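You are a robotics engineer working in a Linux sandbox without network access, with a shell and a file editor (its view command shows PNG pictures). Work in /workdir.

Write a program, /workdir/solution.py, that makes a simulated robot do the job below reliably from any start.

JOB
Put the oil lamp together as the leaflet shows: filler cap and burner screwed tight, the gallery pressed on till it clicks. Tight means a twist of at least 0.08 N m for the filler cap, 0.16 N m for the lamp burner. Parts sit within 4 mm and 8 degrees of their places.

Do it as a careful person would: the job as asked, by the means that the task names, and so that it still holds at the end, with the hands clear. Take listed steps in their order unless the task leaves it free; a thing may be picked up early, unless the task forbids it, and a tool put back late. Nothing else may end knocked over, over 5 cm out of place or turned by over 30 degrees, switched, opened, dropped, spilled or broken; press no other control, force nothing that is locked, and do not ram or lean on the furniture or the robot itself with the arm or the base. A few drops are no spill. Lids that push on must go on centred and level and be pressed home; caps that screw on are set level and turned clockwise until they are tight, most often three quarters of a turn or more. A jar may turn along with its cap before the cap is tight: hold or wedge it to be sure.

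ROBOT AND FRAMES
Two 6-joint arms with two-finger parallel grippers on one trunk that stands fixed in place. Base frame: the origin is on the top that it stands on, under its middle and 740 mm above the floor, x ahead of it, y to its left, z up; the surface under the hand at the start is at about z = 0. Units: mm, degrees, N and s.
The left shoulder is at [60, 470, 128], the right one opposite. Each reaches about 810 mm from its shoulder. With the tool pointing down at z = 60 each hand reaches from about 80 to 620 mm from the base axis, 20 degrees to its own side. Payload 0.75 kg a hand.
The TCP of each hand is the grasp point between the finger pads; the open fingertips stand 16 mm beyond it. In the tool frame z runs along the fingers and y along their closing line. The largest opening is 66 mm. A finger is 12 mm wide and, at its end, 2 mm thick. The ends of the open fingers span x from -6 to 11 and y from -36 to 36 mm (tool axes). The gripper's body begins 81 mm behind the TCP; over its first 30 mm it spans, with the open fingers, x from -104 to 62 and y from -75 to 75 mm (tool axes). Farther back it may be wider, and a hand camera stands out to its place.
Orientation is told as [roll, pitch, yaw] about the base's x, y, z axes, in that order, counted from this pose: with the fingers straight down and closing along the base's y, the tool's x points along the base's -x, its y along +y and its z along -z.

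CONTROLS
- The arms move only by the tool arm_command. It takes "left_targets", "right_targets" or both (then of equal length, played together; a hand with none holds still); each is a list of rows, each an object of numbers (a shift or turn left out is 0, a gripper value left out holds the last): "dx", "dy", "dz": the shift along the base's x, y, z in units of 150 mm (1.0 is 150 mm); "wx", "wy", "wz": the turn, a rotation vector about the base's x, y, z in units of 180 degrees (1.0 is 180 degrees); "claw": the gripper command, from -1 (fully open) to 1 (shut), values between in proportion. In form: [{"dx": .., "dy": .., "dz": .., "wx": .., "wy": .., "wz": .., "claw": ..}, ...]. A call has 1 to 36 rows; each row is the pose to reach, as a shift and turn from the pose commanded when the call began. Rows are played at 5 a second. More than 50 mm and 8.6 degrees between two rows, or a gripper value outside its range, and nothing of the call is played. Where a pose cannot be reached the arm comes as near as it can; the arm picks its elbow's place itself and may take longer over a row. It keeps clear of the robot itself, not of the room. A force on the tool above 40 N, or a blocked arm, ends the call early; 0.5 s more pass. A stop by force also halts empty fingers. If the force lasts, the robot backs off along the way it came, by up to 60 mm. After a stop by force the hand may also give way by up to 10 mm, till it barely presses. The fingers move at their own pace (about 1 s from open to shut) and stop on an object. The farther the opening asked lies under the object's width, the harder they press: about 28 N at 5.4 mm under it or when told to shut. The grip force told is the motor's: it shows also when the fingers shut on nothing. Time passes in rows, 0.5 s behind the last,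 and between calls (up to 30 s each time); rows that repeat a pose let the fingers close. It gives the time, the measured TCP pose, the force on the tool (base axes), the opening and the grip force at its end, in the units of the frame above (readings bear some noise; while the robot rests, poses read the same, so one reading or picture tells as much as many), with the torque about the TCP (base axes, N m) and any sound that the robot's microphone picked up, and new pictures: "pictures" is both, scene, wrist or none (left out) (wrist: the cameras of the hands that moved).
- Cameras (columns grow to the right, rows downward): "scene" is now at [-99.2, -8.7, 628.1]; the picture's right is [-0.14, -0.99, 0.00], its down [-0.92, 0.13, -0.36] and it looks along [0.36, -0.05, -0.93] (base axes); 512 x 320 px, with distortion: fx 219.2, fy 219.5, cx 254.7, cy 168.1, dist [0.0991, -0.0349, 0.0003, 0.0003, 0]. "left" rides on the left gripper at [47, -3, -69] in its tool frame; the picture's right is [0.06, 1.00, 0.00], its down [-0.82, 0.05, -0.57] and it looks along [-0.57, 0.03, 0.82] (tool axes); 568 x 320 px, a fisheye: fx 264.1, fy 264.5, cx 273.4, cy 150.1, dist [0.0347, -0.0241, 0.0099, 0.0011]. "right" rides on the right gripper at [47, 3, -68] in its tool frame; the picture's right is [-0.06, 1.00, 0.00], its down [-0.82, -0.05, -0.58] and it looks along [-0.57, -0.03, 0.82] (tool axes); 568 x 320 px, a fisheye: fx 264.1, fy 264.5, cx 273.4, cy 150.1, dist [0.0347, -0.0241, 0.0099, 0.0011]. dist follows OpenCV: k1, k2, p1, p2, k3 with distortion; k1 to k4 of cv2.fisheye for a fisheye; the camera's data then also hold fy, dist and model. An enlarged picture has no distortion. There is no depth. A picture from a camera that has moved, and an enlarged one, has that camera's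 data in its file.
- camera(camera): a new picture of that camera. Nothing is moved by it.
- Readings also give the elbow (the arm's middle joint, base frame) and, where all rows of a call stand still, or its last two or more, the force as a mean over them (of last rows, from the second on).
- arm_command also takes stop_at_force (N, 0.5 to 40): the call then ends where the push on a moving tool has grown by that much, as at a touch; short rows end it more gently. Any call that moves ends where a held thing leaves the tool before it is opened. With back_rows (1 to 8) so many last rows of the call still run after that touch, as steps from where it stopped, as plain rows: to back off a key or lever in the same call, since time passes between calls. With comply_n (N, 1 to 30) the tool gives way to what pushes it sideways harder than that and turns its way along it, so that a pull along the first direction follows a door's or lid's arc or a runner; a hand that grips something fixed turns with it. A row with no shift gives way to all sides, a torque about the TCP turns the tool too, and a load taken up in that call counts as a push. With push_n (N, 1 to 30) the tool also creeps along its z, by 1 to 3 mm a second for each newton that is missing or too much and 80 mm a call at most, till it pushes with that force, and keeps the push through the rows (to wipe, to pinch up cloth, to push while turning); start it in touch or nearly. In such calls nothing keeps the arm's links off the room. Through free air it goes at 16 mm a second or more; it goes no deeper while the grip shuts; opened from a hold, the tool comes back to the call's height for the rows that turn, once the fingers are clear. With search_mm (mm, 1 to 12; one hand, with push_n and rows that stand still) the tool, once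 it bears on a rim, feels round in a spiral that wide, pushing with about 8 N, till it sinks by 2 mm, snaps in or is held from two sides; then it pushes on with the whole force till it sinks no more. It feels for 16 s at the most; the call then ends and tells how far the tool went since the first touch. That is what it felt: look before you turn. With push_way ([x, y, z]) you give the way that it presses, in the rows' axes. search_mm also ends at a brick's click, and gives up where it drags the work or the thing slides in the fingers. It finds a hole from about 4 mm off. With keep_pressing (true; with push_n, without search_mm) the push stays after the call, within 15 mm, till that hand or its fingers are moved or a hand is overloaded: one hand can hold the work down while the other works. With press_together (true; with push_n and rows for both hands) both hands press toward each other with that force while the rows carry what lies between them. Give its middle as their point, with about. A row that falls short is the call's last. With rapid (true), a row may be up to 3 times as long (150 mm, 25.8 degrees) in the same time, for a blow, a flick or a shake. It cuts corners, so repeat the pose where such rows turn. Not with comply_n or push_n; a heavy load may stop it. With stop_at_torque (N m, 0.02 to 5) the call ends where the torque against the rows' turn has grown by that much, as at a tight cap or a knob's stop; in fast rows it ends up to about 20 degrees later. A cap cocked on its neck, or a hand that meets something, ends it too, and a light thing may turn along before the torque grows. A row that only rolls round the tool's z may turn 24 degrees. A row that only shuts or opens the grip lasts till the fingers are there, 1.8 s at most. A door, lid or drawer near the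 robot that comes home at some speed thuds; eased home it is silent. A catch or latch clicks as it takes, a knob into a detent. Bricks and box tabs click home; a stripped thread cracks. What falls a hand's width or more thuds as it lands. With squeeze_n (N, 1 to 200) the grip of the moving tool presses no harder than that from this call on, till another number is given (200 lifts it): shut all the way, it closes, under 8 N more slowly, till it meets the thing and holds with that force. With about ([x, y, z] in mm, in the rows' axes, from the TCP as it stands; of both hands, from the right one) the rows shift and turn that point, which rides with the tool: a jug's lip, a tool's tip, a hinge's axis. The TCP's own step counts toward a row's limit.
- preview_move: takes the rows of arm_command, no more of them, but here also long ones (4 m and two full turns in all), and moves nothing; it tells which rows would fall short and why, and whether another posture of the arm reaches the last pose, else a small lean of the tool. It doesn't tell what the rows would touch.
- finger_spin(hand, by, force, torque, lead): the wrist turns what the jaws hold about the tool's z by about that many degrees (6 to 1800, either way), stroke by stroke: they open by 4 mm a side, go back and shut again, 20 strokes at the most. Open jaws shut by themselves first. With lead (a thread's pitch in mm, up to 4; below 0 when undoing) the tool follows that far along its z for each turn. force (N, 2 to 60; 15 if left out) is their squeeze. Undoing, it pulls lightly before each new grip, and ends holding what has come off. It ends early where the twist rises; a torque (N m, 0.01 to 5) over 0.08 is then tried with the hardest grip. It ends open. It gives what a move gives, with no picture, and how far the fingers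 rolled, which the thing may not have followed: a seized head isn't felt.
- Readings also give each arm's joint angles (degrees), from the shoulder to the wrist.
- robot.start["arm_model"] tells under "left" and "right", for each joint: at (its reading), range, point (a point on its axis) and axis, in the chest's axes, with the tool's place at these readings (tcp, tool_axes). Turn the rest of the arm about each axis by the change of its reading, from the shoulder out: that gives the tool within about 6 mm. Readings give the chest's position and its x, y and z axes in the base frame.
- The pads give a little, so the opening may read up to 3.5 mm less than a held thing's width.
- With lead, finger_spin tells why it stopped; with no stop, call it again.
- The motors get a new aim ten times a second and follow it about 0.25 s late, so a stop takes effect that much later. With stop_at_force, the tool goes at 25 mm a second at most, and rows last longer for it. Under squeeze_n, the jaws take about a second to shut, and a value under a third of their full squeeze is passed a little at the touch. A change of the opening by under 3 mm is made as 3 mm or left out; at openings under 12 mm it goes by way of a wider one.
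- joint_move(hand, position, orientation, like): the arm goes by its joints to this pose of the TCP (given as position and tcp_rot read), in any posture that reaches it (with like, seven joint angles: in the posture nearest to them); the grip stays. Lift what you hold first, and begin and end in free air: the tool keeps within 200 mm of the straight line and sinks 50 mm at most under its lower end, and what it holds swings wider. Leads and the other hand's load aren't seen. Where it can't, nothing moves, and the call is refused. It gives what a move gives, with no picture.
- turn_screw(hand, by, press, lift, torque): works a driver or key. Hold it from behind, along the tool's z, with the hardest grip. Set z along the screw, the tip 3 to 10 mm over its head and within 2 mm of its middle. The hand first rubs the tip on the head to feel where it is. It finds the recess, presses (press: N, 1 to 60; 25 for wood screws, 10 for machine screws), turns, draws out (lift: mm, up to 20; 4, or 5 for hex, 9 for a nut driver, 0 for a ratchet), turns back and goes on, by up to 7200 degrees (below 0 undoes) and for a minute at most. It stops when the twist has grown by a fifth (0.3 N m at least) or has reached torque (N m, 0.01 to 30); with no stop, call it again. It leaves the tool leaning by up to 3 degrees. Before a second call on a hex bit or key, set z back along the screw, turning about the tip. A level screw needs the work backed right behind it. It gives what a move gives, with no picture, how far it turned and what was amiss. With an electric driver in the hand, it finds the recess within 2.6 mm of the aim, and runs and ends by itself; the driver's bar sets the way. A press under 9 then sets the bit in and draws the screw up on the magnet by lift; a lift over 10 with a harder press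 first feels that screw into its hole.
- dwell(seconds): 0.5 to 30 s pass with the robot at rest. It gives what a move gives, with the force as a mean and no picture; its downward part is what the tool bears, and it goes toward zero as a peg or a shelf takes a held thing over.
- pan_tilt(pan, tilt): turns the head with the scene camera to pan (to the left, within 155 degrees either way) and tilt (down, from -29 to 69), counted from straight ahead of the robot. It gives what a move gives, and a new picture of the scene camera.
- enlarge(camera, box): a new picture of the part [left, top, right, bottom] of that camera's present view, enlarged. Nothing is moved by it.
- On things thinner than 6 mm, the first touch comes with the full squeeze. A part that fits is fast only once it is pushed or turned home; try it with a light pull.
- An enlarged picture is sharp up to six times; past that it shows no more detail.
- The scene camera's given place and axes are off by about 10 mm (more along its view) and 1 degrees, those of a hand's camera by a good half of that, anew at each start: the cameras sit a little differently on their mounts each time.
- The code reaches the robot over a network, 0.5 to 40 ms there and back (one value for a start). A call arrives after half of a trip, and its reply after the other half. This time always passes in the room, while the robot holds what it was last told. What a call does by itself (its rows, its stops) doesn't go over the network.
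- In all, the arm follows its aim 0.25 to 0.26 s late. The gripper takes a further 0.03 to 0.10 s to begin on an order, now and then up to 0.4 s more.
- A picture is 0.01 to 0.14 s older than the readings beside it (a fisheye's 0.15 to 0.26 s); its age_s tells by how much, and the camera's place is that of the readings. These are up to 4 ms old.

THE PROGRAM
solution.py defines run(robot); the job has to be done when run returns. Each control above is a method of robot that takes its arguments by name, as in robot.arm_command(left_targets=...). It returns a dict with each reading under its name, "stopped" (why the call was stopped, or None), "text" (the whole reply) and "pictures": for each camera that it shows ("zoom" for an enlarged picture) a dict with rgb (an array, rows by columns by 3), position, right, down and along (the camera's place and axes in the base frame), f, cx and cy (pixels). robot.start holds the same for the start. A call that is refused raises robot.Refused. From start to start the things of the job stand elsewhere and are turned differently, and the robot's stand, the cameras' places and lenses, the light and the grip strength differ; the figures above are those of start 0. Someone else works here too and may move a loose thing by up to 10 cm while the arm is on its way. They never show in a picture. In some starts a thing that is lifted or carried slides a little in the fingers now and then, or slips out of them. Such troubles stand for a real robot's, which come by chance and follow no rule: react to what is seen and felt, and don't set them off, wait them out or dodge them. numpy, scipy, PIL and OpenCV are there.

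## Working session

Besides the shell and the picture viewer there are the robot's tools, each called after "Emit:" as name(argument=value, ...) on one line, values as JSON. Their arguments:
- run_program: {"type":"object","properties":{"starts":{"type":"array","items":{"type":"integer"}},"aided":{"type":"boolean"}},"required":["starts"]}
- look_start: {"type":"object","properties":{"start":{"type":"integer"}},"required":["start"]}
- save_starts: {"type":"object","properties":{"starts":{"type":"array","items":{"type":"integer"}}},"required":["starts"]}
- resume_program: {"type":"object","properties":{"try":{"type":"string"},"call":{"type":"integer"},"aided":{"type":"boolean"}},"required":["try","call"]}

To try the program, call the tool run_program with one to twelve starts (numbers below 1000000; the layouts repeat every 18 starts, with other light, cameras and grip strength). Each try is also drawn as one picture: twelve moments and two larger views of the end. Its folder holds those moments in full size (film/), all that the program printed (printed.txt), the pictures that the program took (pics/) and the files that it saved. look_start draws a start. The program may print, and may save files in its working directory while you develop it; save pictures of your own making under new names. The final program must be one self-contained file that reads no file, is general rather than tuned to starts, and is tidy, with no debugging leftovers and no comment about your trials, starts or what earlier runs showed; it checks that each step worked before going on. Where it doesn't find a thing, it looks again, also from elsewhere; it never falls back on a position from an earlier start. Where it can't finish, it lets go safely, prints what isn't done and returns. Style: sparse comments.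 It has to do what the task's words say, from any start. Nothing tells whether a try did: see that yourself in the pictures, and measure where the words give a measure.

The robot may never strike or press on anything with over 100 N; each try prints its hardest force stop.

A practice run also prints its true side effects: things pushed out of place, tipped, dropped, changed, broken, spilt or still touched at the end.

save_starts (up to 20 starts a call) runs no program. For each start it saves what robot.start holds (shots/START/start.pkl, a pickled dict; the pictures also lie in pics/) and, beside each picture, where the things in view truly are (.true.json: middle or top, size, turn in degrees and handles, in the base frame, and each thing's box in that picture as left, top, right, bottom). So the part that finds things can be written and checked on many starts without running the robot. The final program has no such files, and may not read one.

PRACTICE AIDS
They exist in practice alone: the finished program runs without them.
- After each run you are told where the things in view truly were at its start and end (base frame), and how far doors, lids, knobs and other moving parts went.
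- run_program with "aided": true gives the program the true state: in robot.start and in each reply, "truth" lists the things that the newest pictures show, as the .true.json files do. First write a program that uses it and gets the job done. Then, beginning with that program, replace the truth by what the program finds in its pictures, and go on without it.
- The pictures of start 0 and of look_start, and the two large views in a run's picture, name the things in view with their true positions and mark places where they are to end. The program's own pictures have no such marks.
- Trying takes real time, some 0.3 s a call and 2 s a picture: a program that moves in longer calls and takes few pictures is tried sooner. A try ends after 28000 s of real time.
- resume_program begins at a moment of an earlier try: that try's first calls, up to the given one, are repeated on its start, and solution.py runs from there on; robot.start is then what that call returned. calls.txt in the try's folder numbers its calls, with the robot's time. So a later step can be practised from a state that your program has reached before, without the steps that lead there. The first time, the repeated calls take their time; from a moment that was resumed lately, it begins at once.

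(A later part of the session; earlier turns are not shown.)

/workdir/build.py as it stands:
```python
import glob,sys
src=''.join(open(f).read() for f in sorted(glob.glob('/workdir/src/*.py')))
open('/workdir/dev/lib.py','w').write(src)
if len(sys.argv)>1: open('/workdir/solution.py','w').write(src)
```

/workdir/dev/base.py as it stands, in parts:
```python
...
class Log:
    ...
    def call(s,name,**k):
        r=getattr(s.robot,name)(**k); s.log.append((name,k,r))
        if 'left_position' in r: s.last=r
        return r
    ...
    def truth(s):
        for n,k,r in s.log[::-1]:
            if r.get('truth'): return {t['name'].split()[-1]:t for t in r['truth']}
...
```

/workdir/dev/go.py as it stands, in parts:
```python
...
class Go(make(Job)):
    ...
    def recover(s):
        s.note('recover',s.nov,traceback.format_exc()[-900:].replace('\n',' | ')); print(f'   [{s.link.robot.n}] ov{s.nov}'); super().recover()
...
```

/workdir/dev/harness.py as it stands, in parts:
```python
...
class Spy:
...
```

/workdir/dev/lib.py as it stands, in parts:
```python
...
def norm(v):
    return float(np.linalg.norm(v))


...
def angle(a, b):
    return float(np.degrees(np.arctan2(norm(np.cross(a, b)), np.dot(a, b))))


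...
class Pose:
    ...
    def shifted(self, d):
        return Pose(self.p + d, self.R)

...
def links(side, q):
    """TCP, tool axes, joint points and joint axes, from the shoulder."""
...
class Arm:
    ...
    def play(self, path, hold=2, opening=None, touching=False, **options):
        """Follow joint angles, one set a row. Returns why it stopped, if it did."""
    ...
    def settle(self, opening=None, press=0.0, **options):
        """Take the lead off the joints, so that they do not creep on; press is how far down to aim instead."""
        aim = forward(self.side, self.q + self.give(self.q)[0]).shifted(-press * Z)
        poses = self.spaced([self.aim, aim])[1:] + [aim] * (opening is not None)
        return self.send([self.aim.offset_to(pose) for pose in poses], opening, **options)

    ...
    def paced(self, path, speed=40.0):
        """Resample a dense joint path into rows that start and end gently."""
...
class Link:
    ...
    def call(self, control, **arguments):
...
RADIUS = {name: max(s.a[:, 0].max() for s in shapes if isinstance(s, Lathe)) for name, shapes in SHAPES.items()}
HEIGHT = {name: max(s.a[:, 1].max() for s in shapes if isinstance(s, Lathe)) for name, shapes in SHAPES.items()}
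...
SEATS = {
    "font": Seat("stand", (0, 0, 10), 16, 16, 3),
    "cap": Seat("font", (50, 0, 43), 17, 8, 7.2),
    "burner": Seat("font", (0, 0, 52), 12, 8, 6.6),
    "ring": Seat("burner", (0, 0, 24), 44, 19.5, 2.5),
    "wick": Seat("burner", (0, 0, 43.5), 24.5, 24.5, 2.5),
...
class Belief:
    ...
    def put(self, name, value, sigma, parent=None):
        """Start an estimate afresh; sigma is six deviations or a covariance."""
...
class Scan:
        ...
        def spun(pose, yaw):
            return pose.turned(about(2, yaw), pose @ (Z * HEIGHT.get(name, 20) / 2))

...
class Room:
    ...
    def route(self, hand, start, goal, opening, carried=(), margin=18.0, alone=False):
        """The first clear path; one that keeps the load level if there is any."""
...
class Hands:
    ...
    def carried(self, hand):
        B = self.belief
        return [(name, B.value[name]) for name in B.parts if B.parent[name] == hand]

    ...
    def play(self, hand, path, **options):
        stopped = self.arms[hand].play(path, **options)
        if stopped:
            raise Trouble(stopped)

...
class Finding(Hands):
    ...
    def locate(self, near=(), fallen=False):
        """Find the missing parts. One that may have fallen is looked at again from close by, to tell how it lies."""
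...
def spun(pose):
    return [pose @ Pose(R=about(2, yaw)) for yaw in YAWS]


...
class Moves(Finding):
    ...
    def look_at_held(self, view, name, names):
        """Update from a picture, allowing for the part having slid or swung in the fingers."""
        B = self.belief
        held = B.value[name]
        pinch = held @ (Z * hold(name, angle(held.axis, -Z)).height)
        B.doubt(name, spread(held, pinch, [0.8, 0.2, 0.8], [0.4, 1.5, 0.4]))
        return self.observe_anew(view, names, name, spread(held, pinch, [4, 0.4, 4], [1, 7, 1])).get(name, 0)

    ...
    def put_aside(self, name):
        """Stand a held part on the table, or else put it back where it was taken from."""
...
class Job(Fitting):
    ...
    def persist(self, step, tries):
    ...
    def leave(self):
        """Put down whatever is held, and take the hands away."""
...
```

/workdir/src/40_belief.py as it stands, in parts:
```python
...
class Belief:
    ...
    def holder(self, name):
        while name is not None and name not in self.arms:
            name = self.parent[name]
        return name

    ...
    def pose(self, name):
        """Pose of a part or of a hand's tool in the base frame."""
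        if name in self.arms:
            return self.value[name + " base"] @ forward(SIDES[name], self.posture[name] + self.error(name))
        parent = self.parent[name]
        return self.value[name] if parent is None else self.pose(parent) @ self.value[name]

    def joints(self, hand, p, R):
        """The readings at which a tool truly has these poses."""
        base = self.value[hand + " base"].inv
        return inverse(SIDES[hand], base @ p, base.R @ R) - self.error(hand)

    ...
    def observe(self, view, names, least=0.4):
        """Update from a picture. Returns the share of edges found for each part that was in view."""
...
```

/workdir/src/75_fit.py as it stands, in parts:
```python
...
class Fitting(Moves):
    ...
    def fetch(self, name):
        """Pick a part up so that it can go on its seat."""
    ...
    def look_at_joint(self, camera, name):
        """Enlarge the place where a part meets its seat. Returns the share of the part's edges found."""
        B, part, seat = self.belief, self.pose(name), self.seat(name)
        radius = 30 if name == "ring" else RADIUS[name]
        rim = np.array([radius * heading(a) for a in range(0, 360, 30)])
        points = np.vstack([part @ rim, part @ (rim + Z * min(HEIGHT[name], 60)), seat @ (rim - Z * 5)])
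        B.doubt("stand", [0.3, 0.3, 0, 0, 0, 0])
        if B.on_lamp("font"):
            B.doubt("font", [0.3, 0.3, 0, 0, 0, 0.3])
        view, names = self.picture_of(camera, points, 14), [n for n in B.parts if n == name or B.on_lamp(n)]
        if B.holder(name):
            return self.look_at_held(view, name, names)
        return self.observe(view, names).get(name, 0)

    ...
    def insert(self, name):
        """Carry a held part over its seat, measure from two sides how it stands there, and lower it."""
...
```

View /workdir/pics/a.png

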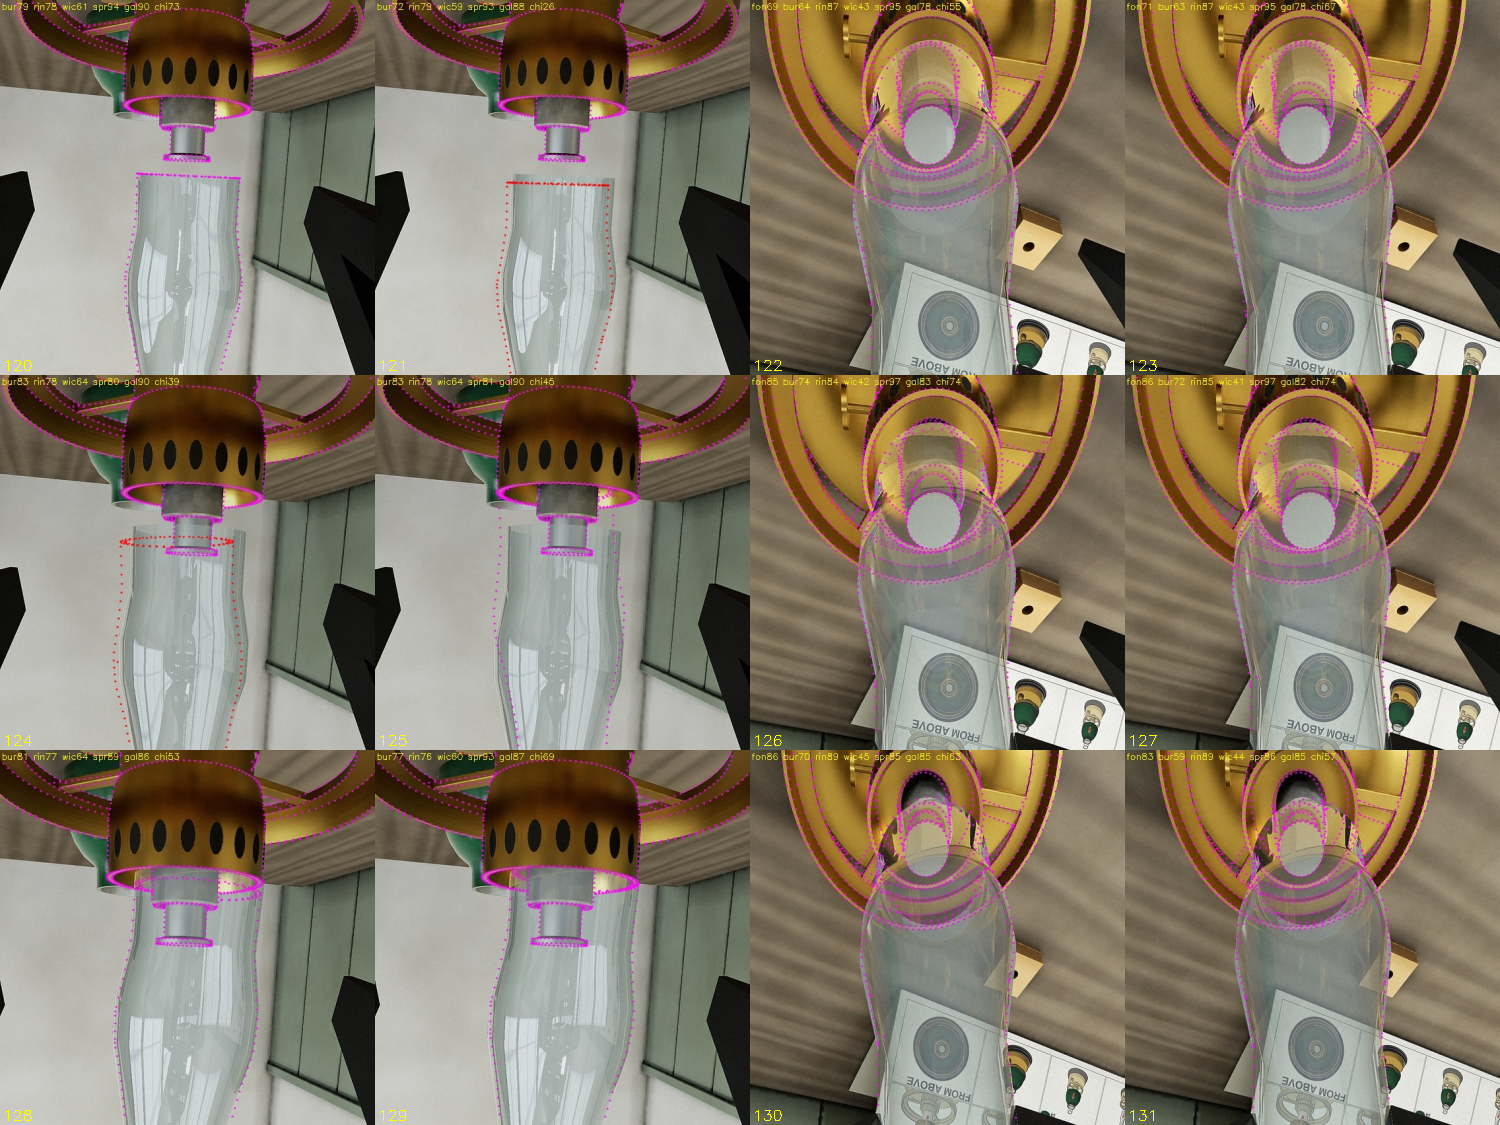

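```bash
cd /workdir && python3 - <<'EOF'
def sub(f,a,b,n=1):
    s=open(f).read(); assert s.count(a)>=1,(f,a); open(f,'w').write(s.replace(a,b) if n==0 else s.replace(a,b,n))
sub('src/75_fit.py','''        if B.holder(name):
            return self.look_at_held(view, name, names)
''','''        if name == "chimney" and camera == B.holder(name):
            # Seen end on, the glass has no edges that can be told from the lamp's behind it.
            return self.observe(view, [n for n in names if n != name]).get("gallery", 0)
        if B.holder(name):
            return self.look_at_held(view, name, names)
''')
EOF
python3 build.py
cat > dev/drop.py <<'EOF'
from go import *
ABS=dict(font=10,cap=54,burner=62,ring=86,wick=106,spreader=112,gallery=96,chimney=109,shade=89)
class Drop(Go):
    def seat(s,n): return Pose(s.pose('stand').p+Z*ABS[n])
    def tr(s,n):
        s.link.call('camera',camera='scene'); t=s.link.robot.truth[n]; return t
    def get(s,n):
        def step():
            s.locate([s.belief.last_seen[m] for m in s.missing],fallen=True)
            if n in s.belief.value and not s.belief.holder(n):
                t=s.link.robot.truth[n]; p=s.pose(n); print(f"      truth {t['centre']} t{t['tilt']} est {p@(Z*HEIGHT[n]/2)} t{angle(p.axis,Z):.0f} ov{s.nov}")
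                s.fetch(n)
        s.persist(step,5)
    def drop(s,n,rng):
        h=s.belief.parent[n]; a=s.arms[h]; grip=s.belief.value[n].inv
        if n not in('chimney','shade') or 1:
            for tg in sorted(spun(s.seat(n)),key=lambda tg:np.nan_to_num(np.abs(s.joints(h,(tg@grip).shifted(Z*(SEATS[n].clear+20)))-a.q).max(),nan=999)):
                path=s.room.route(h,a.q,s.joints(h,(tg@grip).shifted(Z*(SEATS[n].clear+20))),a.opening,s.carried(h))
                if path is not None: break
        rows=a.paced(path,26); pts=(s.belief.value[h+' base']@links(a.side,rows)[0])
        ok=np.flatnonzero(np.linalg.norm((pts-s.pose('stand').p)[:,:2],axis=1)>130+RADIUS[n]); k=max(1,int(ok.max()*rng.uniform(.4,1))) if len(ok) else 1
        a.play(rows[:k],hold=0); p=s.pose(n); t0=s.tr(n)
        a.play(rows[k:k+2],hold=3,opening=66); a.settle(0.0); 
        t=s.tr(n); print(f"DROP {n} from {p.p} t{angle(p.axis,Z):.0f} -> {t['centre']} t{t['tilt']} {t['foot_top_z']} [{s.link.robot.n}]",flush=True)
        s.recover()
def drops(robot,names):
    J=Drop(Spy(robot)); J.aided=True; rng=np.random.default_rng(int(abs(robot.start['left_position'][0])*10))
    J.persist(J.get_bearings,2)
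    for n in names:
        try:
            J.get(n); J.drop(n,rng); J.get(n)
            J.put_aside(n); t=J.tr(n); print(f"   OK {n} t{t['tilt']} [{J.link.robot.n}]",flush=True)
        except Trouble as e:
            print('   FAIL',n,e,J.link.robot.n,J.nov); J.recover()
            try: J.leave()
            except Trouble as e: print('   leave',e); return
            for m in J.missing: t=J.tr(m); print('   lost',m,t['centre'],t['tilt']); J.belief.put(m,Pose(np.r_[t['centre'][:2],0]),[5,5,1,1,1,1]); J.belief.ignored.add(m)
EOF
cat > solution.py <<'EOF'
import sys; sys.path.insert(0,'/workdir/dev')
from drop import *
def run(robot): drops(robot,['cap','wick','spreader','gallery','burner','ring','cap','gallery','spreader','font','chimney','shade'])
EOF
```

```text
(no output)
```

Emit:
run_program(starts=[37,0,3,8], aided=true)

```text
start 37: the program ran to its end; ended at 1046 s after 883 calls; force stops 0; side effects: none; picture: runs/040_start37/film.png
truly, at the start (base frame, mm): iron lamp stand middle [175.0, 60.0, 13.0], turned -88.0 degrees; brass lamp font middle [-26.0, 303.0, 30.0], turned 95.0 degrees; shade ring middle [196.0, 338.0, 6.0], turned -83.0 degrees; round wick middle [354.0, -52.0, 13.0], turned -55.0 degrees; flame spreader middle [202.0, -69.0, 16.0], turned 84.0 degrees; glass chimney middle [-159.0, -80.0, 75.0], turned 72.0 degrees; green lamp shade middle [227.0, -208.0, 44.0], turned 96.0 degrees; filler cap middle [49.0, 68.0, 8.0], turned -126.0 degrees; lamp burner middle [22.0, -105.0, 14.0], turned -152.0 degrees; chimney gallery middle [30.0, -291.0, 14.0], turned -161.0 degrees; oil lamp leaflet middle [456.0, 340.0, 133.0], turned -92.0 degrees; drilled block middle [283.0, 180.0, 10.0], turned -90.0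 degrees
truly, at the end (base frame, mm): iron lamp stand middle [175.0, 60.0, 13.0], turned -88.0 degrees; brass lamp font middle [-21.0, 283.0, 30.0], turned 96.0 degrees; shade ring middle [174.0, 333.0, 6.0], turned -89.0 degrees; round wick middle [360.0, -53.0, 13.0], turned -61.0 degrees; flame spreader middle [328.0, 35.0, 16.0], turned 93.0 degrees; glass chimney middle [89.0, -119.0, 75.0], turned 20.0 degrees; green lamp shade middle [271.0, -173.0, 44.0], turned 80.0 degrees; filler cap middle [204.0, 213.0, 8.0], turned -129.0 degrees; lamp burner middle [414.0, -140.0, 34.0], turned -109.0 degrees; chimney gallery middle [448.0, 4.0, 14.0], turned -166.0 degrees; oil lamp leaflet middle [456.0, 340.0, 133.0], turned -92.0 degrees; drilled block middle [283.0, 180.0, 10.0], turned -90.0 degrees
P burner from [ 427.5 -162.7   38.8] t0 -> [427.0, -147.0, 34.0] t0 [0.0, 68.0] [396]
   [396] ov65
      truth [427.0, -147.0, 34.0] t0 est [ 434.1 -157.8   34. ] t0 ov68
   [411] grasp burner right 0
   OK burner t0 [440]
      truth [196.0, 338.0, 6.0] t0 est [203.3 333.8   6.1] t0 ov74
   [442] grasp ring left 0
DROP ring from [205.6 328.9  32.3] t0 -> [199.0, 331.0, 6.0] t0 [0.0, 12.0] [465]
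   [465] ov79
      truth [199.0, 331.0, 6.0] t0 est [206.  326.9   6.2] t0 ov80
   [473] grasp ring left 0
   OK ring t0 [505]
      truth [174.0, 214.0, 8.0] t0 est [179.4 210.2   7.5] t0 ov87
   [506] grasp cap left 0
DROP cap from [180.7 207.   33.5] t0 -> [176.0, 211.0, 8.0] t0 [0.0, 15.0] [528]
   [528] ov89
      truth [176.0, 211.0, 8.0] t0 est [180.4 206.3   7.5] t0 ov91
   [535] grasp cap left 0
   OK cap t0 [564]
      truth [91.0, -177.0, 14.0] t0 est [  90.9 -180.7   14. ] t0 ov94
   [565] grasp gallery right 10
DROP gallery from [ 105.6 -116.8   63.2] t0 -> [97.0, -109.0, 14.0] t0 [0.0, 28.0] [588]
   [588] ov96
      truth [97.0, -109.0, 14.0] t0 est [  97.3 -112.7   14. ] t0 ov98
   [595] grasp gallery left 10
   OK gallery t0 [626]
      truth [148.0, -88.0, 16.0] t0 est [148.9 -92.   16.2] t0 ov102
   [627] grasp spreader left 10
DROP spreader from [150.4 -85.6  36.6] t1 -> [158.0, -70.0, 7.0] t79 [-10.0, 23.0] [649]
   [649] ov104
      truth [158.0, -70.0, 7.0] t79 est [159.6 -75.9   5.8] t86 ov106
   [664] grasp spreader left 50
   OK spreader t0 [695]
      truth [-26.0, 303.0, 30.0] t0 est [-20.1 301.6  30. ] t0 ov111
   [697] grasp font left 0
DROP font from [-20.8 281.9  56.4] t0 -> [-21.0, 283.0, 30.0] t0 [0.0, 60.0] [718]
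   [718] ov116
      truth [-21.0, 283.0, 30.0] t0 est [-14.7 281.2  30. ] t0 ov118
   [734] grasp font left 0
   OK font t0 [762]
      truth [-159.0, -80.0, 75.0] t0 est [-158.7  -80.7   75. ] t0 ov125
   [763] grasp chimney right 30
   >> 784 arm_command heard: thud
DROP chimney from [  58.2 -120.1  128.2] t0 -> [62.0, -117.0, 75.0] t0 [0.0, 150.0] [786]
   [786] ov129
      truth [62.0, -117.0, 75.0] t0 est [  62.7 -120.4   75. ] t0 ov131
   [793] grasp chimney left 30
   OK chimney t0 [822]
      truth [227.0, -208.0, 44.0] t0 est [ 226.4 -212.9   44. ] t0 ov137
   [823] grasp shade right 60
DROP shade from [ 233.3 -181.2   64.2] t1 -> [222.0, -189.0, 44.0] t0 [0.0, 88.0] [845]
   [845] ov141
      truth [222.0, -189.0, 44.0] t0 est [ 222.1 -193.6   44. ] t0 ov143
   [852] grasp shade right 60
   OK shade t0 [883]

start 0: the program ran to its end; ended at 982 s after 873 calls; force stops 0; side effects: none; picture: runs/040_start0/film.png
truly, at the start (base frame, mm): iron lamp stand middle [244.0, -6.0, 13.0], turned -98.0 degrees; brass lamp font middle [114.0, 200.0, 30.0], turned -25.0 degrees; shade ring middle [308.0, 244.0, 6.0], turned -100.0 degrees; round wick middle [99.0, -141.0, 13.0], turned -26.0 degrees; flame spreader middle [379.0, -199.0, 16.0], turned 174.0 degrees; glass chimney middle [92.0, -231.0, 75.0], turned -21.0 degrees; green lamp shade middle [352.0, -330.0, 44.0], turned 121.0 degrees; filler cap middle [367.0, -88.0, 8.0], turned 21.0 degrees; lamp burner middle [235.0, -176.0, 14.0], turned 160.0 degrees; chimney gallery middle [212.0, -393.0, 14.0], turned -97.0 degrees; drilled block middle [383.0, 80.0, 10.0], turned -90.0 degrees; oil lamp leaflet middle [554.0, 183.0, 133.0], turned -94.0 degrees
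truly, at the end (base frame, mm): iron lamp stand middle [244.0, -6.0, 13.0], turned -98.0 degrees; brass lamp font middle [117.0, 211.0, 30.0], turned -30.0 degrees; shade ring middle [327.0, 240.0, 6.0], turned -103.0 degrees; round wick middle [148.0, -120.0, 13.0], turned -25.0 degrees; flame spreader middle [480.0, -119.0, 16.0], turned -116.0 degrees; glass chimney middle [89.0, -148.0, 75.0], turned -18.0 degrees; green lamp shade middle [358.0, -327.0, 44.0], turned 114.0 degrees; filler cap middle [239.0, -179.0, 8.0], turned 37.0 degrees; lamp burner middle [419.0, -216.0, 34.0], turned 3.0 degrees; chimney gallery middle [328.0, -207.0, 14.0], turned -23.0 degrees; drilled block middle [383.0, 80.0, 10.0], turned -90.0 degrees
asp burner right 62
   [406] grasp burner right 0
   OK burner t0 [434]
      truth [308.0, 244.0, 6.0] t0 est [310.7 243.3   6.2] t0 ov75
   [436] grasp ring left 0
DROP ring from [311.7 235.7  33.8] t0 -> [308.0, 238.0, 6.0] t0 [0.0, 12.0] [458]
   [458] ov79
      truth [308.0, 238.0, 6.0] t0 est [310.2 237.5   6.2] t0 ov80
   [466] grasp ring left 0
   OK ring t0 [495]
      truth [389.0, -91.0, 8.0] t0 est [391.1 -91.8   7.5] t0 ov86
   [496] grasp cap right 0
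Trying again: the cap is not where it was.
   [502] ov89
      truth [308.0, -145.0, 8.0] t0 est [ 310.  -146.4    7.5] t0 ov91
   [509] grasp cap right 0
DROP cap from [ 308.1 -141.6   33.5] t0 -> [307.0, -140.0, 8.0] t0 [0.0, 15.0] [530]
   [530] ov93
      truth [307.0, -140.0, 8.0] t0 est [ 309.1 -140.8    7.5] t0 ov95
   [537] grasp cap right 0
   OK cap t0 [567]
      truth [329.0, -208.0, 14.0] t0 est [ 330.6 -209.3   14. ] t0 ov98
   [568] grasp gallery right 0
DROP gallery from [ 329.2 -203.4   34.2] t1 -> [327.0, -208.0, 14.0] t0 [0.0, 28.0] [589]
   [589] ov100
      truth [327.0, -208.0, 14.0] t0 est [ 328.7 -209.4   14. ] t0 ov102
   [596] grasp gallery right 0
   OK gallery t0 [624]
      truth [373.0, -145.0, 7.0] t79 est [ 374.1 -146.3    4.6] t80 ov105
   [625] grasp spreader right 70
DROP spreader from [ 346.7 -123.9   29.2] t65 -> [344.0, -119.0, 7.0] t79 [-7.0, 20.0] [642]
   [642] ov109
      truth [344.0, -119.0, 7.0] t79 est [ 346.9 -120.     5.5] t80 ov111
   [650] grasp spreader right 58
   OK spreader t0 [681]
      truth [114.0, 200.0, 30.0] t0 est [116.8 199.5  30. ] t0 ov115
   [683] grasp font left 0
DROP font from [115.6 200.2  53.6] t0 -> [113.0, 201.0, 30.0] t0 [0.0, 60.0] [705]
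   [705] ov120
      truth [113.0, 201.0, 30.0] t0 est [114.9 199.6  30. ] t0 ov122
   [713] grasp font left 0
   OK font t0 [742]
      truth [92.0, -231.0, 75.0] t0 est [  92.6 -232.    75. ] t0 ov129
   [743] grasp chimney right 30
DROP chimney from [ 110.6 -166.    64.2] t0 -> [110.0, -162.0, 75.0] t0 [0.0, 150.0] [766]
   [766] ov133
      truth [110.0, -162.0, 75.0] t0 est [ 111.1 -161.9   75. ] t0 ov135
   [773] grasp chimney right 30
   OK chimney t0 [803]
      truth [352.0, -330.0, 44.0] t0 est [ 353.6 -331.8   44. ] t0 ov141
   [804] grasp shade right 60
DROP shade from [ 355.7 -293.    60.8] t1 -> [369.0, -287.0, 44.0] t0 [0.0, 88.0] [826]
   [826] ov145
      truth [369.0, -287.0, 44.0] t0 est [ 371.2 -289.8   44. ] t0 ov147
   [841] grasp shade right 60
   OK shade t0 [873]

start 3: the program ran to its end; ended at 5137 s after 3650 calls; force stops 0; side effects: none; picture: runs/040_start3/film.png
truly, at the start (base frame, mm): iron lamp stand middle [234.0, 68.0, 13.0], turned -10.0 degrees; brass lamp font middle [185.0, 272.0, 30.0], turned 152.0 degrees; shade ring middle [384.0, 269.0, 6.0], turned -98.0 degrees; round wick middle [462.0, -13.0, 13.0], turned 112.0 degrees; flame spreader middle [380.0, 152.0, 16.0], turned -176.0 degrees; glass chimney middle [531.0, -45.0, 75.0], turned -143.0 degrees; green lamp shade middle [485.0, -220.0, 44.0], turned 176.0 degrees; filler cap middle [279.0, -64.0, 8.0], turned 146.0 degrees; lamp burner middle [296.0, -360.0, 14.0], turned -66.0 degrees; chimney gallery middle [350.0, -182.0, 14.0], turned 56.0 degrees; drilled block middle [433.0, 130.0, 10.0], turned -90.0 degrees; oil lamp leaflet middle [593.0, 242.0, 133.0], turned -90.0 degrees
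truly, at the end (base frame, mm): iron lamp stand middle [234.0, 68.0, 13.0], turned -10.0 degrees; brass lamp font middle [185.0, 272.0, 30.0], turned 152.0 degrees; shade ring middle [384.0, 269.0, 6.0], turned -98.0 degrees; round wick middle [385.0, 2.0, 13.0], turned 131.0 degrees; flame spreader middle [373.0, 151.0, 7.0], turned -161.0 degrees; glass chimney middle [531.0, -45.0, 75.0], turned -143.0 degrees; green lamp shade middle [485.0, -220.0, 44.0], turned 176.0 degrees; filler cap middle [285.0, -51.0, 8.0], turned 144.0 degrees; lamp burner middle [296.0, -360.0, 14.0], turned -66.0 degrees; chimney gallery middle [350.0, -182.0, 14.0], turned 56.0 degrees
0, 7.0] 79
      truth [285.0, -51.0, 8.0] t0 est [292.1 -50.3   7.5] t0 ov104
Trying again: cannot find the spreader.
   [1710] ov105
Trying again: cannot find the spreader.
   [1776] ov110
Trying again: cannot find the spreader.
   [1842] ov115
Trying again: cannot find the spreader.
   [1908] ov119
   FAIL cap cannot find the spreader 1974 124
   [1974] ov124
   [1976] ov124
   lost spreader [373.0, 151.0, 7.0] 79
      truth [350.0, -182.0, 14.0] t0 est [ 357.3 -182.    14. ] t0 ov124
Trying again: cannot find the spreader.
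   [2044] ov127
Trying again: cannot find the spreader.
   [2110] ov132
Trying again: cannot find the spreader.
   [2176] ov137
Trying again: cannot find the spreader.
   [2242] ov142
   FAIL gallery cannot find the spreader 2308 147
   [2308] ov147
   [2310] ov147
   lost spreader [373.0, 151.0, 7.0] 79
      truth [373.0, 151.0, 7.0] t79 est [373.  151.   16.2] t0 ov147
Trying again: cannot find the spreader.
   [2378] ov148
Trying again: cannot find the spreader.
   [2444] ov152
Trying again: cannot find the spreader.
   [2510] ov157
Trying again: cannot find the spreader.
   [2576] ov162
   FAIL spreader cannot find the spreader 2642 167
   [2642] ov167
   [2644] ov167
   lost spreader [373.0, 151.0, 7.0] 79
      truth [185.0, 272.0, 30.0] t0 est [192.  272.1  30. ] t0 ov167
Trying again: cannot find the spreader.
   [2712] ov169
Trying again: cannot find the spreader.
   [2778] ov174
Trying again: cannot find the spreader.
   [2844] ov179
Trying again: cannot find the spreader.
   [2910] ov184
   FAIL font cannot find the spreader 2976 189
   [2976] ov189
   [2978] ov189
   lost spreader [373.0, 151.0, 7.0] 79
      truth [531.0, -45.0, 75.0] t0 est [538.2 -44.3  75. ] t0 ov189
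Trying again: cannot find the spreader.
   [3046] ov191
Trying again: cannot find the spreader.
   [3112] ov196
Trying again: cannot find the spreader.
   [3178] ov200
Trying again: cannot find the spreader.
   [3244] ov205
   FAIL chimney cannot find the spreader 3310 210
   [3310] ov210
   [3312] ov210
   lost spreader [373.0, 151.0, 7.0] 79
      truth [485.0, -220.0, 44.0] t0 est [ 492.5 -220.3   44. ] t0 ov210
Trying again: cannot find the spreader.
   [3380] ov211
Trying again: cannot find the spreader.
   [3446] ov216
Trying again: cannot find the spreader.
   [3512] ov220
Trying again: cannot find the spreader.
   [3578] ov225
   FAIL shade cannot find the spreader 3644 230
   [3644] ov230
   [3646] ov230
   lost spreader [373.0, 151.0, 7.0] 79

start 8: the program ran to its end; ended at 1113 s after 874 calls; force stops 0; side effects: none; picture: runs/040_start8/film.png
truly, at the start (base frame, mm): iron lamp stand middle [282.0, 84.0, 13.0], turned -104.0 degrees; brass lamp font middle [229.0, 334.0, 30.0], turned -58.0 degrees; shade ring middle [413.0, 348.0, 6.0], turned -94.0 degrees; round wick middle [274.0, -322.0, 13.0], turned -137.0 degrees; flame spreader middle [300.0, -112.0, 16.0], turned -65.0 degrees; glass chimney middle [422.0, -28.0, 75.0], turned 95.0 degrees; green lamp shade middle [514.0, -144.0, 44.0], turned 80.0 degrees; filler cap middle [446.0, 33.0, 8.0], turned -125.0 degrees; lamp burner middle [392.0, -114.0, 14.0], turned 56.0 degrees; chimney gallery middle [169.0, -150.0, 14.0], turned -39.0 degrees; drilled block middle [433.0, 180.0, 10.0], turned -90.0 degrees; oil lamp leaflet middle [599.0, 248.0, 133.0], turned -89.0 degrees
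truly, at the end (base frame, mm): iron lamp stand middle [282.0, 84.0, 13.0], turned -104.0 degrees; brass lamp font middle [214.0, 331.0, 30.0], turned -60.0 degrees; shade ring middle [389.0, 301.0, 6.0], turned -87.0 degrees; round wick middle [373.0, -49.0, 11.0], turned 125.0 degrees; flame spreader middle [208.0, -176.0, 7.0], turned -64.0 degrees; glass chimney middle [268.0, -89.0, 75.0], turned 80.0 degrees; green lamp shade middle [510.0, -116.0, 44.0], turned 88.0 degrees; filler cap middle [148.0, -30.0, 8.0], turned -169.0 degrees; lamp burner middle [83.0, 127.0, 34.0], turned -135.0 degrees; chimney gallery middle [89.0, -149.0, 14.0], turned -94.0 degrees; drilled block middle [433.0, 180.0, 10.0], turned -90.0 degrees; oil lamp leaflet middle [599.0, 248.0, 133.0], turned -89.0 degrees
t 119
   [308] grasp burner right 66
   [336] grasp burner left 0
DROP burner from [214.8 -53.3  29.1] t1 -> [212.0, -41.0, 34.0] t0 [0.0, 68.0] [356]
   [356] ov54
      truth [212.0, -41.0, 34.0] t0 est [213.2 -49.8  34. ] t0 ov56
   [364] grasp burner left 0
   OK burner t0 [394]
      truth [413.0, 348.0, 6.0] t0 est [415.  346.2   6.1] t0 ov62
   [396] grasp ring left 0
DROP ring from [410.5 321.7  39.1] t0 -> [401.0, 284.0, 6.0] t0 [0.0, 12.0] [417]
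   [417] ov65
      truth [401.0, 284.0, 6.0] t0 est [403.2 282.6   6.1] t0 ov66
   [425] grasp ring left 0
   OK ring t0 [455]
      truth [149.0, -29.0, 8.0] t0 est [149.9 -31.1   7.5] t0 ov71
   [456] grasp cap left 0
DROP cap from [154.3 -27.1  29.8] t0 -> [154.0, -25.0, 8.0] t0 [0.0, 15.0] [477]
   [477] ov73
      truth [154.0, -25.0, 8.0] t0 est [154.9 -27.1   7.5] t0 ov75
   [485] grasp cap left 0
   OK cap t0 [516]
      truth [89.0, -149.0, 14.0] t0 est [  90.  -150.8   14. ] t0 ov78
   [517] grasp gallery left 20
DROP gallery from [161.1 -98.4  62.9] t0 -> [160.0, -95.0, 14.0] t0 [0.0, 28.0] [538]
   [538] ov80
      truth [160.0, -95.0, 14.0] t0 est [161.3 -97.2  14. ] t0 ov82
   [546] grasp gallery left 10
   OK gallery t0 [578]
      truth [270.0, -91.0, 16.0] t0 est [271.5 -93.8  16.2] t0 ov85
   [579] grasp spreader left 10
DROP spreader from [271.3 -87.5  30.6] t1 -> [262.0, -91.0, 7.0] t79 [-7.0, 20.0] [599]
   [599] ov87
      truth [262.0, -91.0, 7.0] t79 est [263.8 -93.2   6.7] t79 ov89
   [616] grasp spreader right 54
   OK spreader t79 [644]
      truth [229.0, 334.0, 30.0] t0 est [231.3 332.2  30. ] t0 ov93
   [677] grasp font left 0
DROP font from [230.5 332.3  55. ] t1 -> [229.0, 333.0, 30.0] t0 [0.0, 60.0] [699]
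   [699] ov101
      truth [229.0, 333.0, 30.0] t0 est [231.5 330.9  30. ] t0 ov103
   [707] grasp font left 0
   OK font t0 [739]
      truth [422.0, -28.0, 75.0] t0 est [423.9 -31.2  75. ] t0 ov110
   [740] grasp chimney left 30
DROP chimney from [418.5 -25.7  31.9] t0 -> [416.0, -23.0, 75.0] t0 [0.0, 150.0] [762]
   [762] ov114
      truth [416.0, -23.0, 75.0] t0 est [417.8 -25.6  75. ] t0 ov116
   [770] grasp chimney left 30
   OK chimney t0 [808]
      truth [514.0, -144.0, 44.0] t0 est [ 515.9 -147.3   44. ] t0 ov122
   [809] grasp shade right 60
DROP shade from [ 485.  -100.    70.7] t1 -> [507.0, -84.0, 44.0] t0 [0.0, 88.0] [832]
   [832] ov126
      truth [507.0, -84.0, 44.0] t0 est [507.7 -86.5  44. ] t0 ov128
   [839] grasp shade right 60
   OK shade t0 [874]
```

```bash
cd /workdir
for s in 37 0 3 8; do echo "== $s"; grep -E "DROP|Trying|FAIL|OK|>>" runs/040_start$s/printed.txt | head -24 | cut -c1-150; done
```

```text
== 37
DROP cap from [181.8 203.   32. ] t0 -> [177.0, 206.0, 8.0] t0 [0.0, 15.0] [93]
   OK cap t0 [131]
DROP wick from [350.  -54.7  32. ] t1 -> [348.0, -47.0, 13.0] t0 [0.0, 26.0] [154]
   OK wick t0 [191]
DROP spreader from [202.9 -67.   35.3] t1 -> [200.0, -64.0, 16.0] t0 [0.0, 33.0] [213]
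   OK spreader t0 [248]
DROP gallery from [  41.7 -225.    54. ] t0 -> [45.0, -214.0, 14.0] t0 [0.0, 28.0] [273]
   OK gallery t0 [317]
DROP burner from [ 427.5 -162.7   38.8] t0 -> [427.0, -147.0, 34.0] t0 [0.0, 68.0] [396]
   OK burner t0 [440]
DROP ring from [205.6 328.9  32.3] t0 -> [199.0, 331.0, 6.0] t0 [0.0, 12.0] [465]
   OK ring t0 [505]
DROP cap from [180.7 207.   33.5] t0 -> [176.0, 211.0, 8.0] t0 [0.0, 15.0] [528]
   OK cap t0 [564]
DROP gallery from [ 105.6 -116.8   63.2] t0 -> [97.0, -109.0, 14.0] t0 [0.0, 28.0] [588]
   OK gallery t0 [626]
DROP spreader from [150.4 -85.6  36.6] t1 -> [158.0, -70.0, 7.0] t79 [-10.0, 23.0] [649]
   OK spreader t0 [695]
DROP font from [-20.8 281.9  56.4] t0 -> [-21.0, 283.0, 30.0] t0 [0.0, 60.0] [718]
   OK font t0 [762]
   >> 784 arm_command heard: thud
DROP chimney from [  58.2 -120.1  128.2] t0 -> [62.0, -117.0, 75.0] t0 [0.0, 150.0] [786]
   OK chimney t0 [822]
DROP shade from [ 233.3 -181.2   64.2] t1 -> [222.0, -189.0, 44.0] t0 [0.0, 88.0] [845]
== 0
DROP cap from [364.8 -84.5  32.2] t0 -> [361.0, -84.0, 8.0] t0 [0.0, 15.0] [57]
   OK cap t0 [94]
DROP wick from [ 105.  -136.7   34. ] t0 -> [103.0, -135.0, 13.0] t0 [0.0, 26.0] [117]
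   OK wick t0 [152]
DROP spreader from [ 374.9 -181.2   41.2] t0 -> [371.0, -147.0, 7.0] t79 [-6.0, 19.0] [174]
   OK spreader t79 [212]
Trying again: the fingers caught on the way to the gallery.
   >> 250 arm_command heard: thud
DROP gallery from [ 289.1 -218.1   98.6] t1 -> [290.0, -217.0, 14.0] t0 [0.0, 28.0] [252]
   OK gallery t0 [288]
DROP burner from [ 462.5 -131.5   35.2] t0 -> [445.0, -56.0, 20.0] t109 [-21.0, 60.0] [340]
   OK burner t0 [434]
DROP ring from [311.7 235.7  33.8] t0 -> [308.0, 238.0, 6.0] t0 [0.0, 12.0] [458]
   OK ring t0 [495]
Trying again: the cap is not where it was.
DROP cap from [ 308.1 -141.6   33.5] t0 -> [307.0, -140.0, 8.0] t0 [0.0, 15.0] [530]
   OK cap t0 [567]
DROP gallery from [ 329.2 -203.4   34.2] t1 -> [327.0, -208.0, 14.0] t0 [0.0, 28.0] [589]
   OK gallery t0 [624]
DROP spreader from [ 346.7 -123.9   29.2] t65 -> [344.0, -119.0, 7.0] t79 [-7.0, 20.0] [642]
   OK spreader t0 [681]
DROP font from [115.6 200.2  53.6] t0 -> [113.0, 201.0, 30.0] t0 [0.0, 60.0] [705]
   OK font t0 [742]
DROP chimney from [ 110.6 -166.    64.2] t0 -> [110.0, -162.0, 75.0] t0 [0.0, 150.0] [766]
== 3
Trying again: the fingers missed the cap.
Trying again: the fingers missed the cap.
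Trying again: the fingers missed the cap.
Trying again: the fingers missed the cap.
   FAIL cap the fingers missed the cap 129 25
DROP wick from [449.2  -3.2  39.1] t1 -> [445.0, -1.0, 13.0] t0 [0.0, 26.0] [160]
   OK wick t0 [201]
Trying again: the fingers missed the spreader.
Trying again: things have been moved.
Trying again: things have been moved.
Trying again: cannot find the spreader.
   FAIL spreader cannot find the spreader 638 44
Trying again: cannot find the spreader.
Trying again: cannot find the spreader.
Trying again: cannot find the spreader.
Trying again: cannot find the spreader.
   FAIL gallery cannot find the spreader 972 63
Trying again: cannot find the spreader.
Trying again: cannot find the spreader.
Trying again: cannot find the spreader.
Trying again: cannot find the spreader.
   FAIL burner cannot find the spreader 1306 82
Trying again: cannot find the spreader.
Trying again: cannot find the spreader.
== 8
DROP cap from [445.2  32.8  31.6] t0 -> [443.0, 36.0, 8.0] t0 [0.0, 15.0] [67]
   OK cap t0 [104]
Trying again: things have been moved.
   >> 132 arm_command heard: thud
DROP wick from [376.7 -92.3 111. ] t1 -> [373.0, -49.0, 11.0] t90 [-5.0, 26.0] [134]
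Trying again: no way to take the wick.
Trying again: no way to take the wick.
Trying again: no way to take the wick.
Trying again: no way to take the wick.
   FAIL wick no way to take the wick 153 25
DROP spreader from [ 299.3 -109.4   30.2] t0 -> [299.0, -106.0, 16.0] t0 [0.0, 33.0] [179]
   OK spreader t0 [219]
DROP gallery from [ 194.9 -116.8   50.7] t0 -> [202.0, -94.0, 14.0] t0 [0.0, 28.0] [241]
   OK gallery t0 [278]
DROP burner from [214.8 -53.3  29.1] t1 -> [212.0, -41.0, 34.0] t0 [0.0, 68.0] [356]
   OK burner t0 [394]
DROP ring from [410.5 321.7  39.1] t0 -> [401.0, 284.0, 6.0] t0 [0.0, 12.0] [417]
   OK ring t0 [455]
DROP cap from [154.3 -27.1  29.8] t0 -> [154.0, -25.0, 8.0] t0 [0.0, 15.0] [477]
   OK cap t0 [516]
DROP gallery from [161.1 -98.4  62.9] t0 -> [160.0, -95.0, 14.0] t0 [0.0, 28.0] [538]
   OK gallery t0 [578]
DROP spreader from [271.3 -87.5  30.6] t1 -> [262.0, -91.0, 7.0] t79 [-7.0, 20.0] [599]
   OK spreader t79 [644]
```

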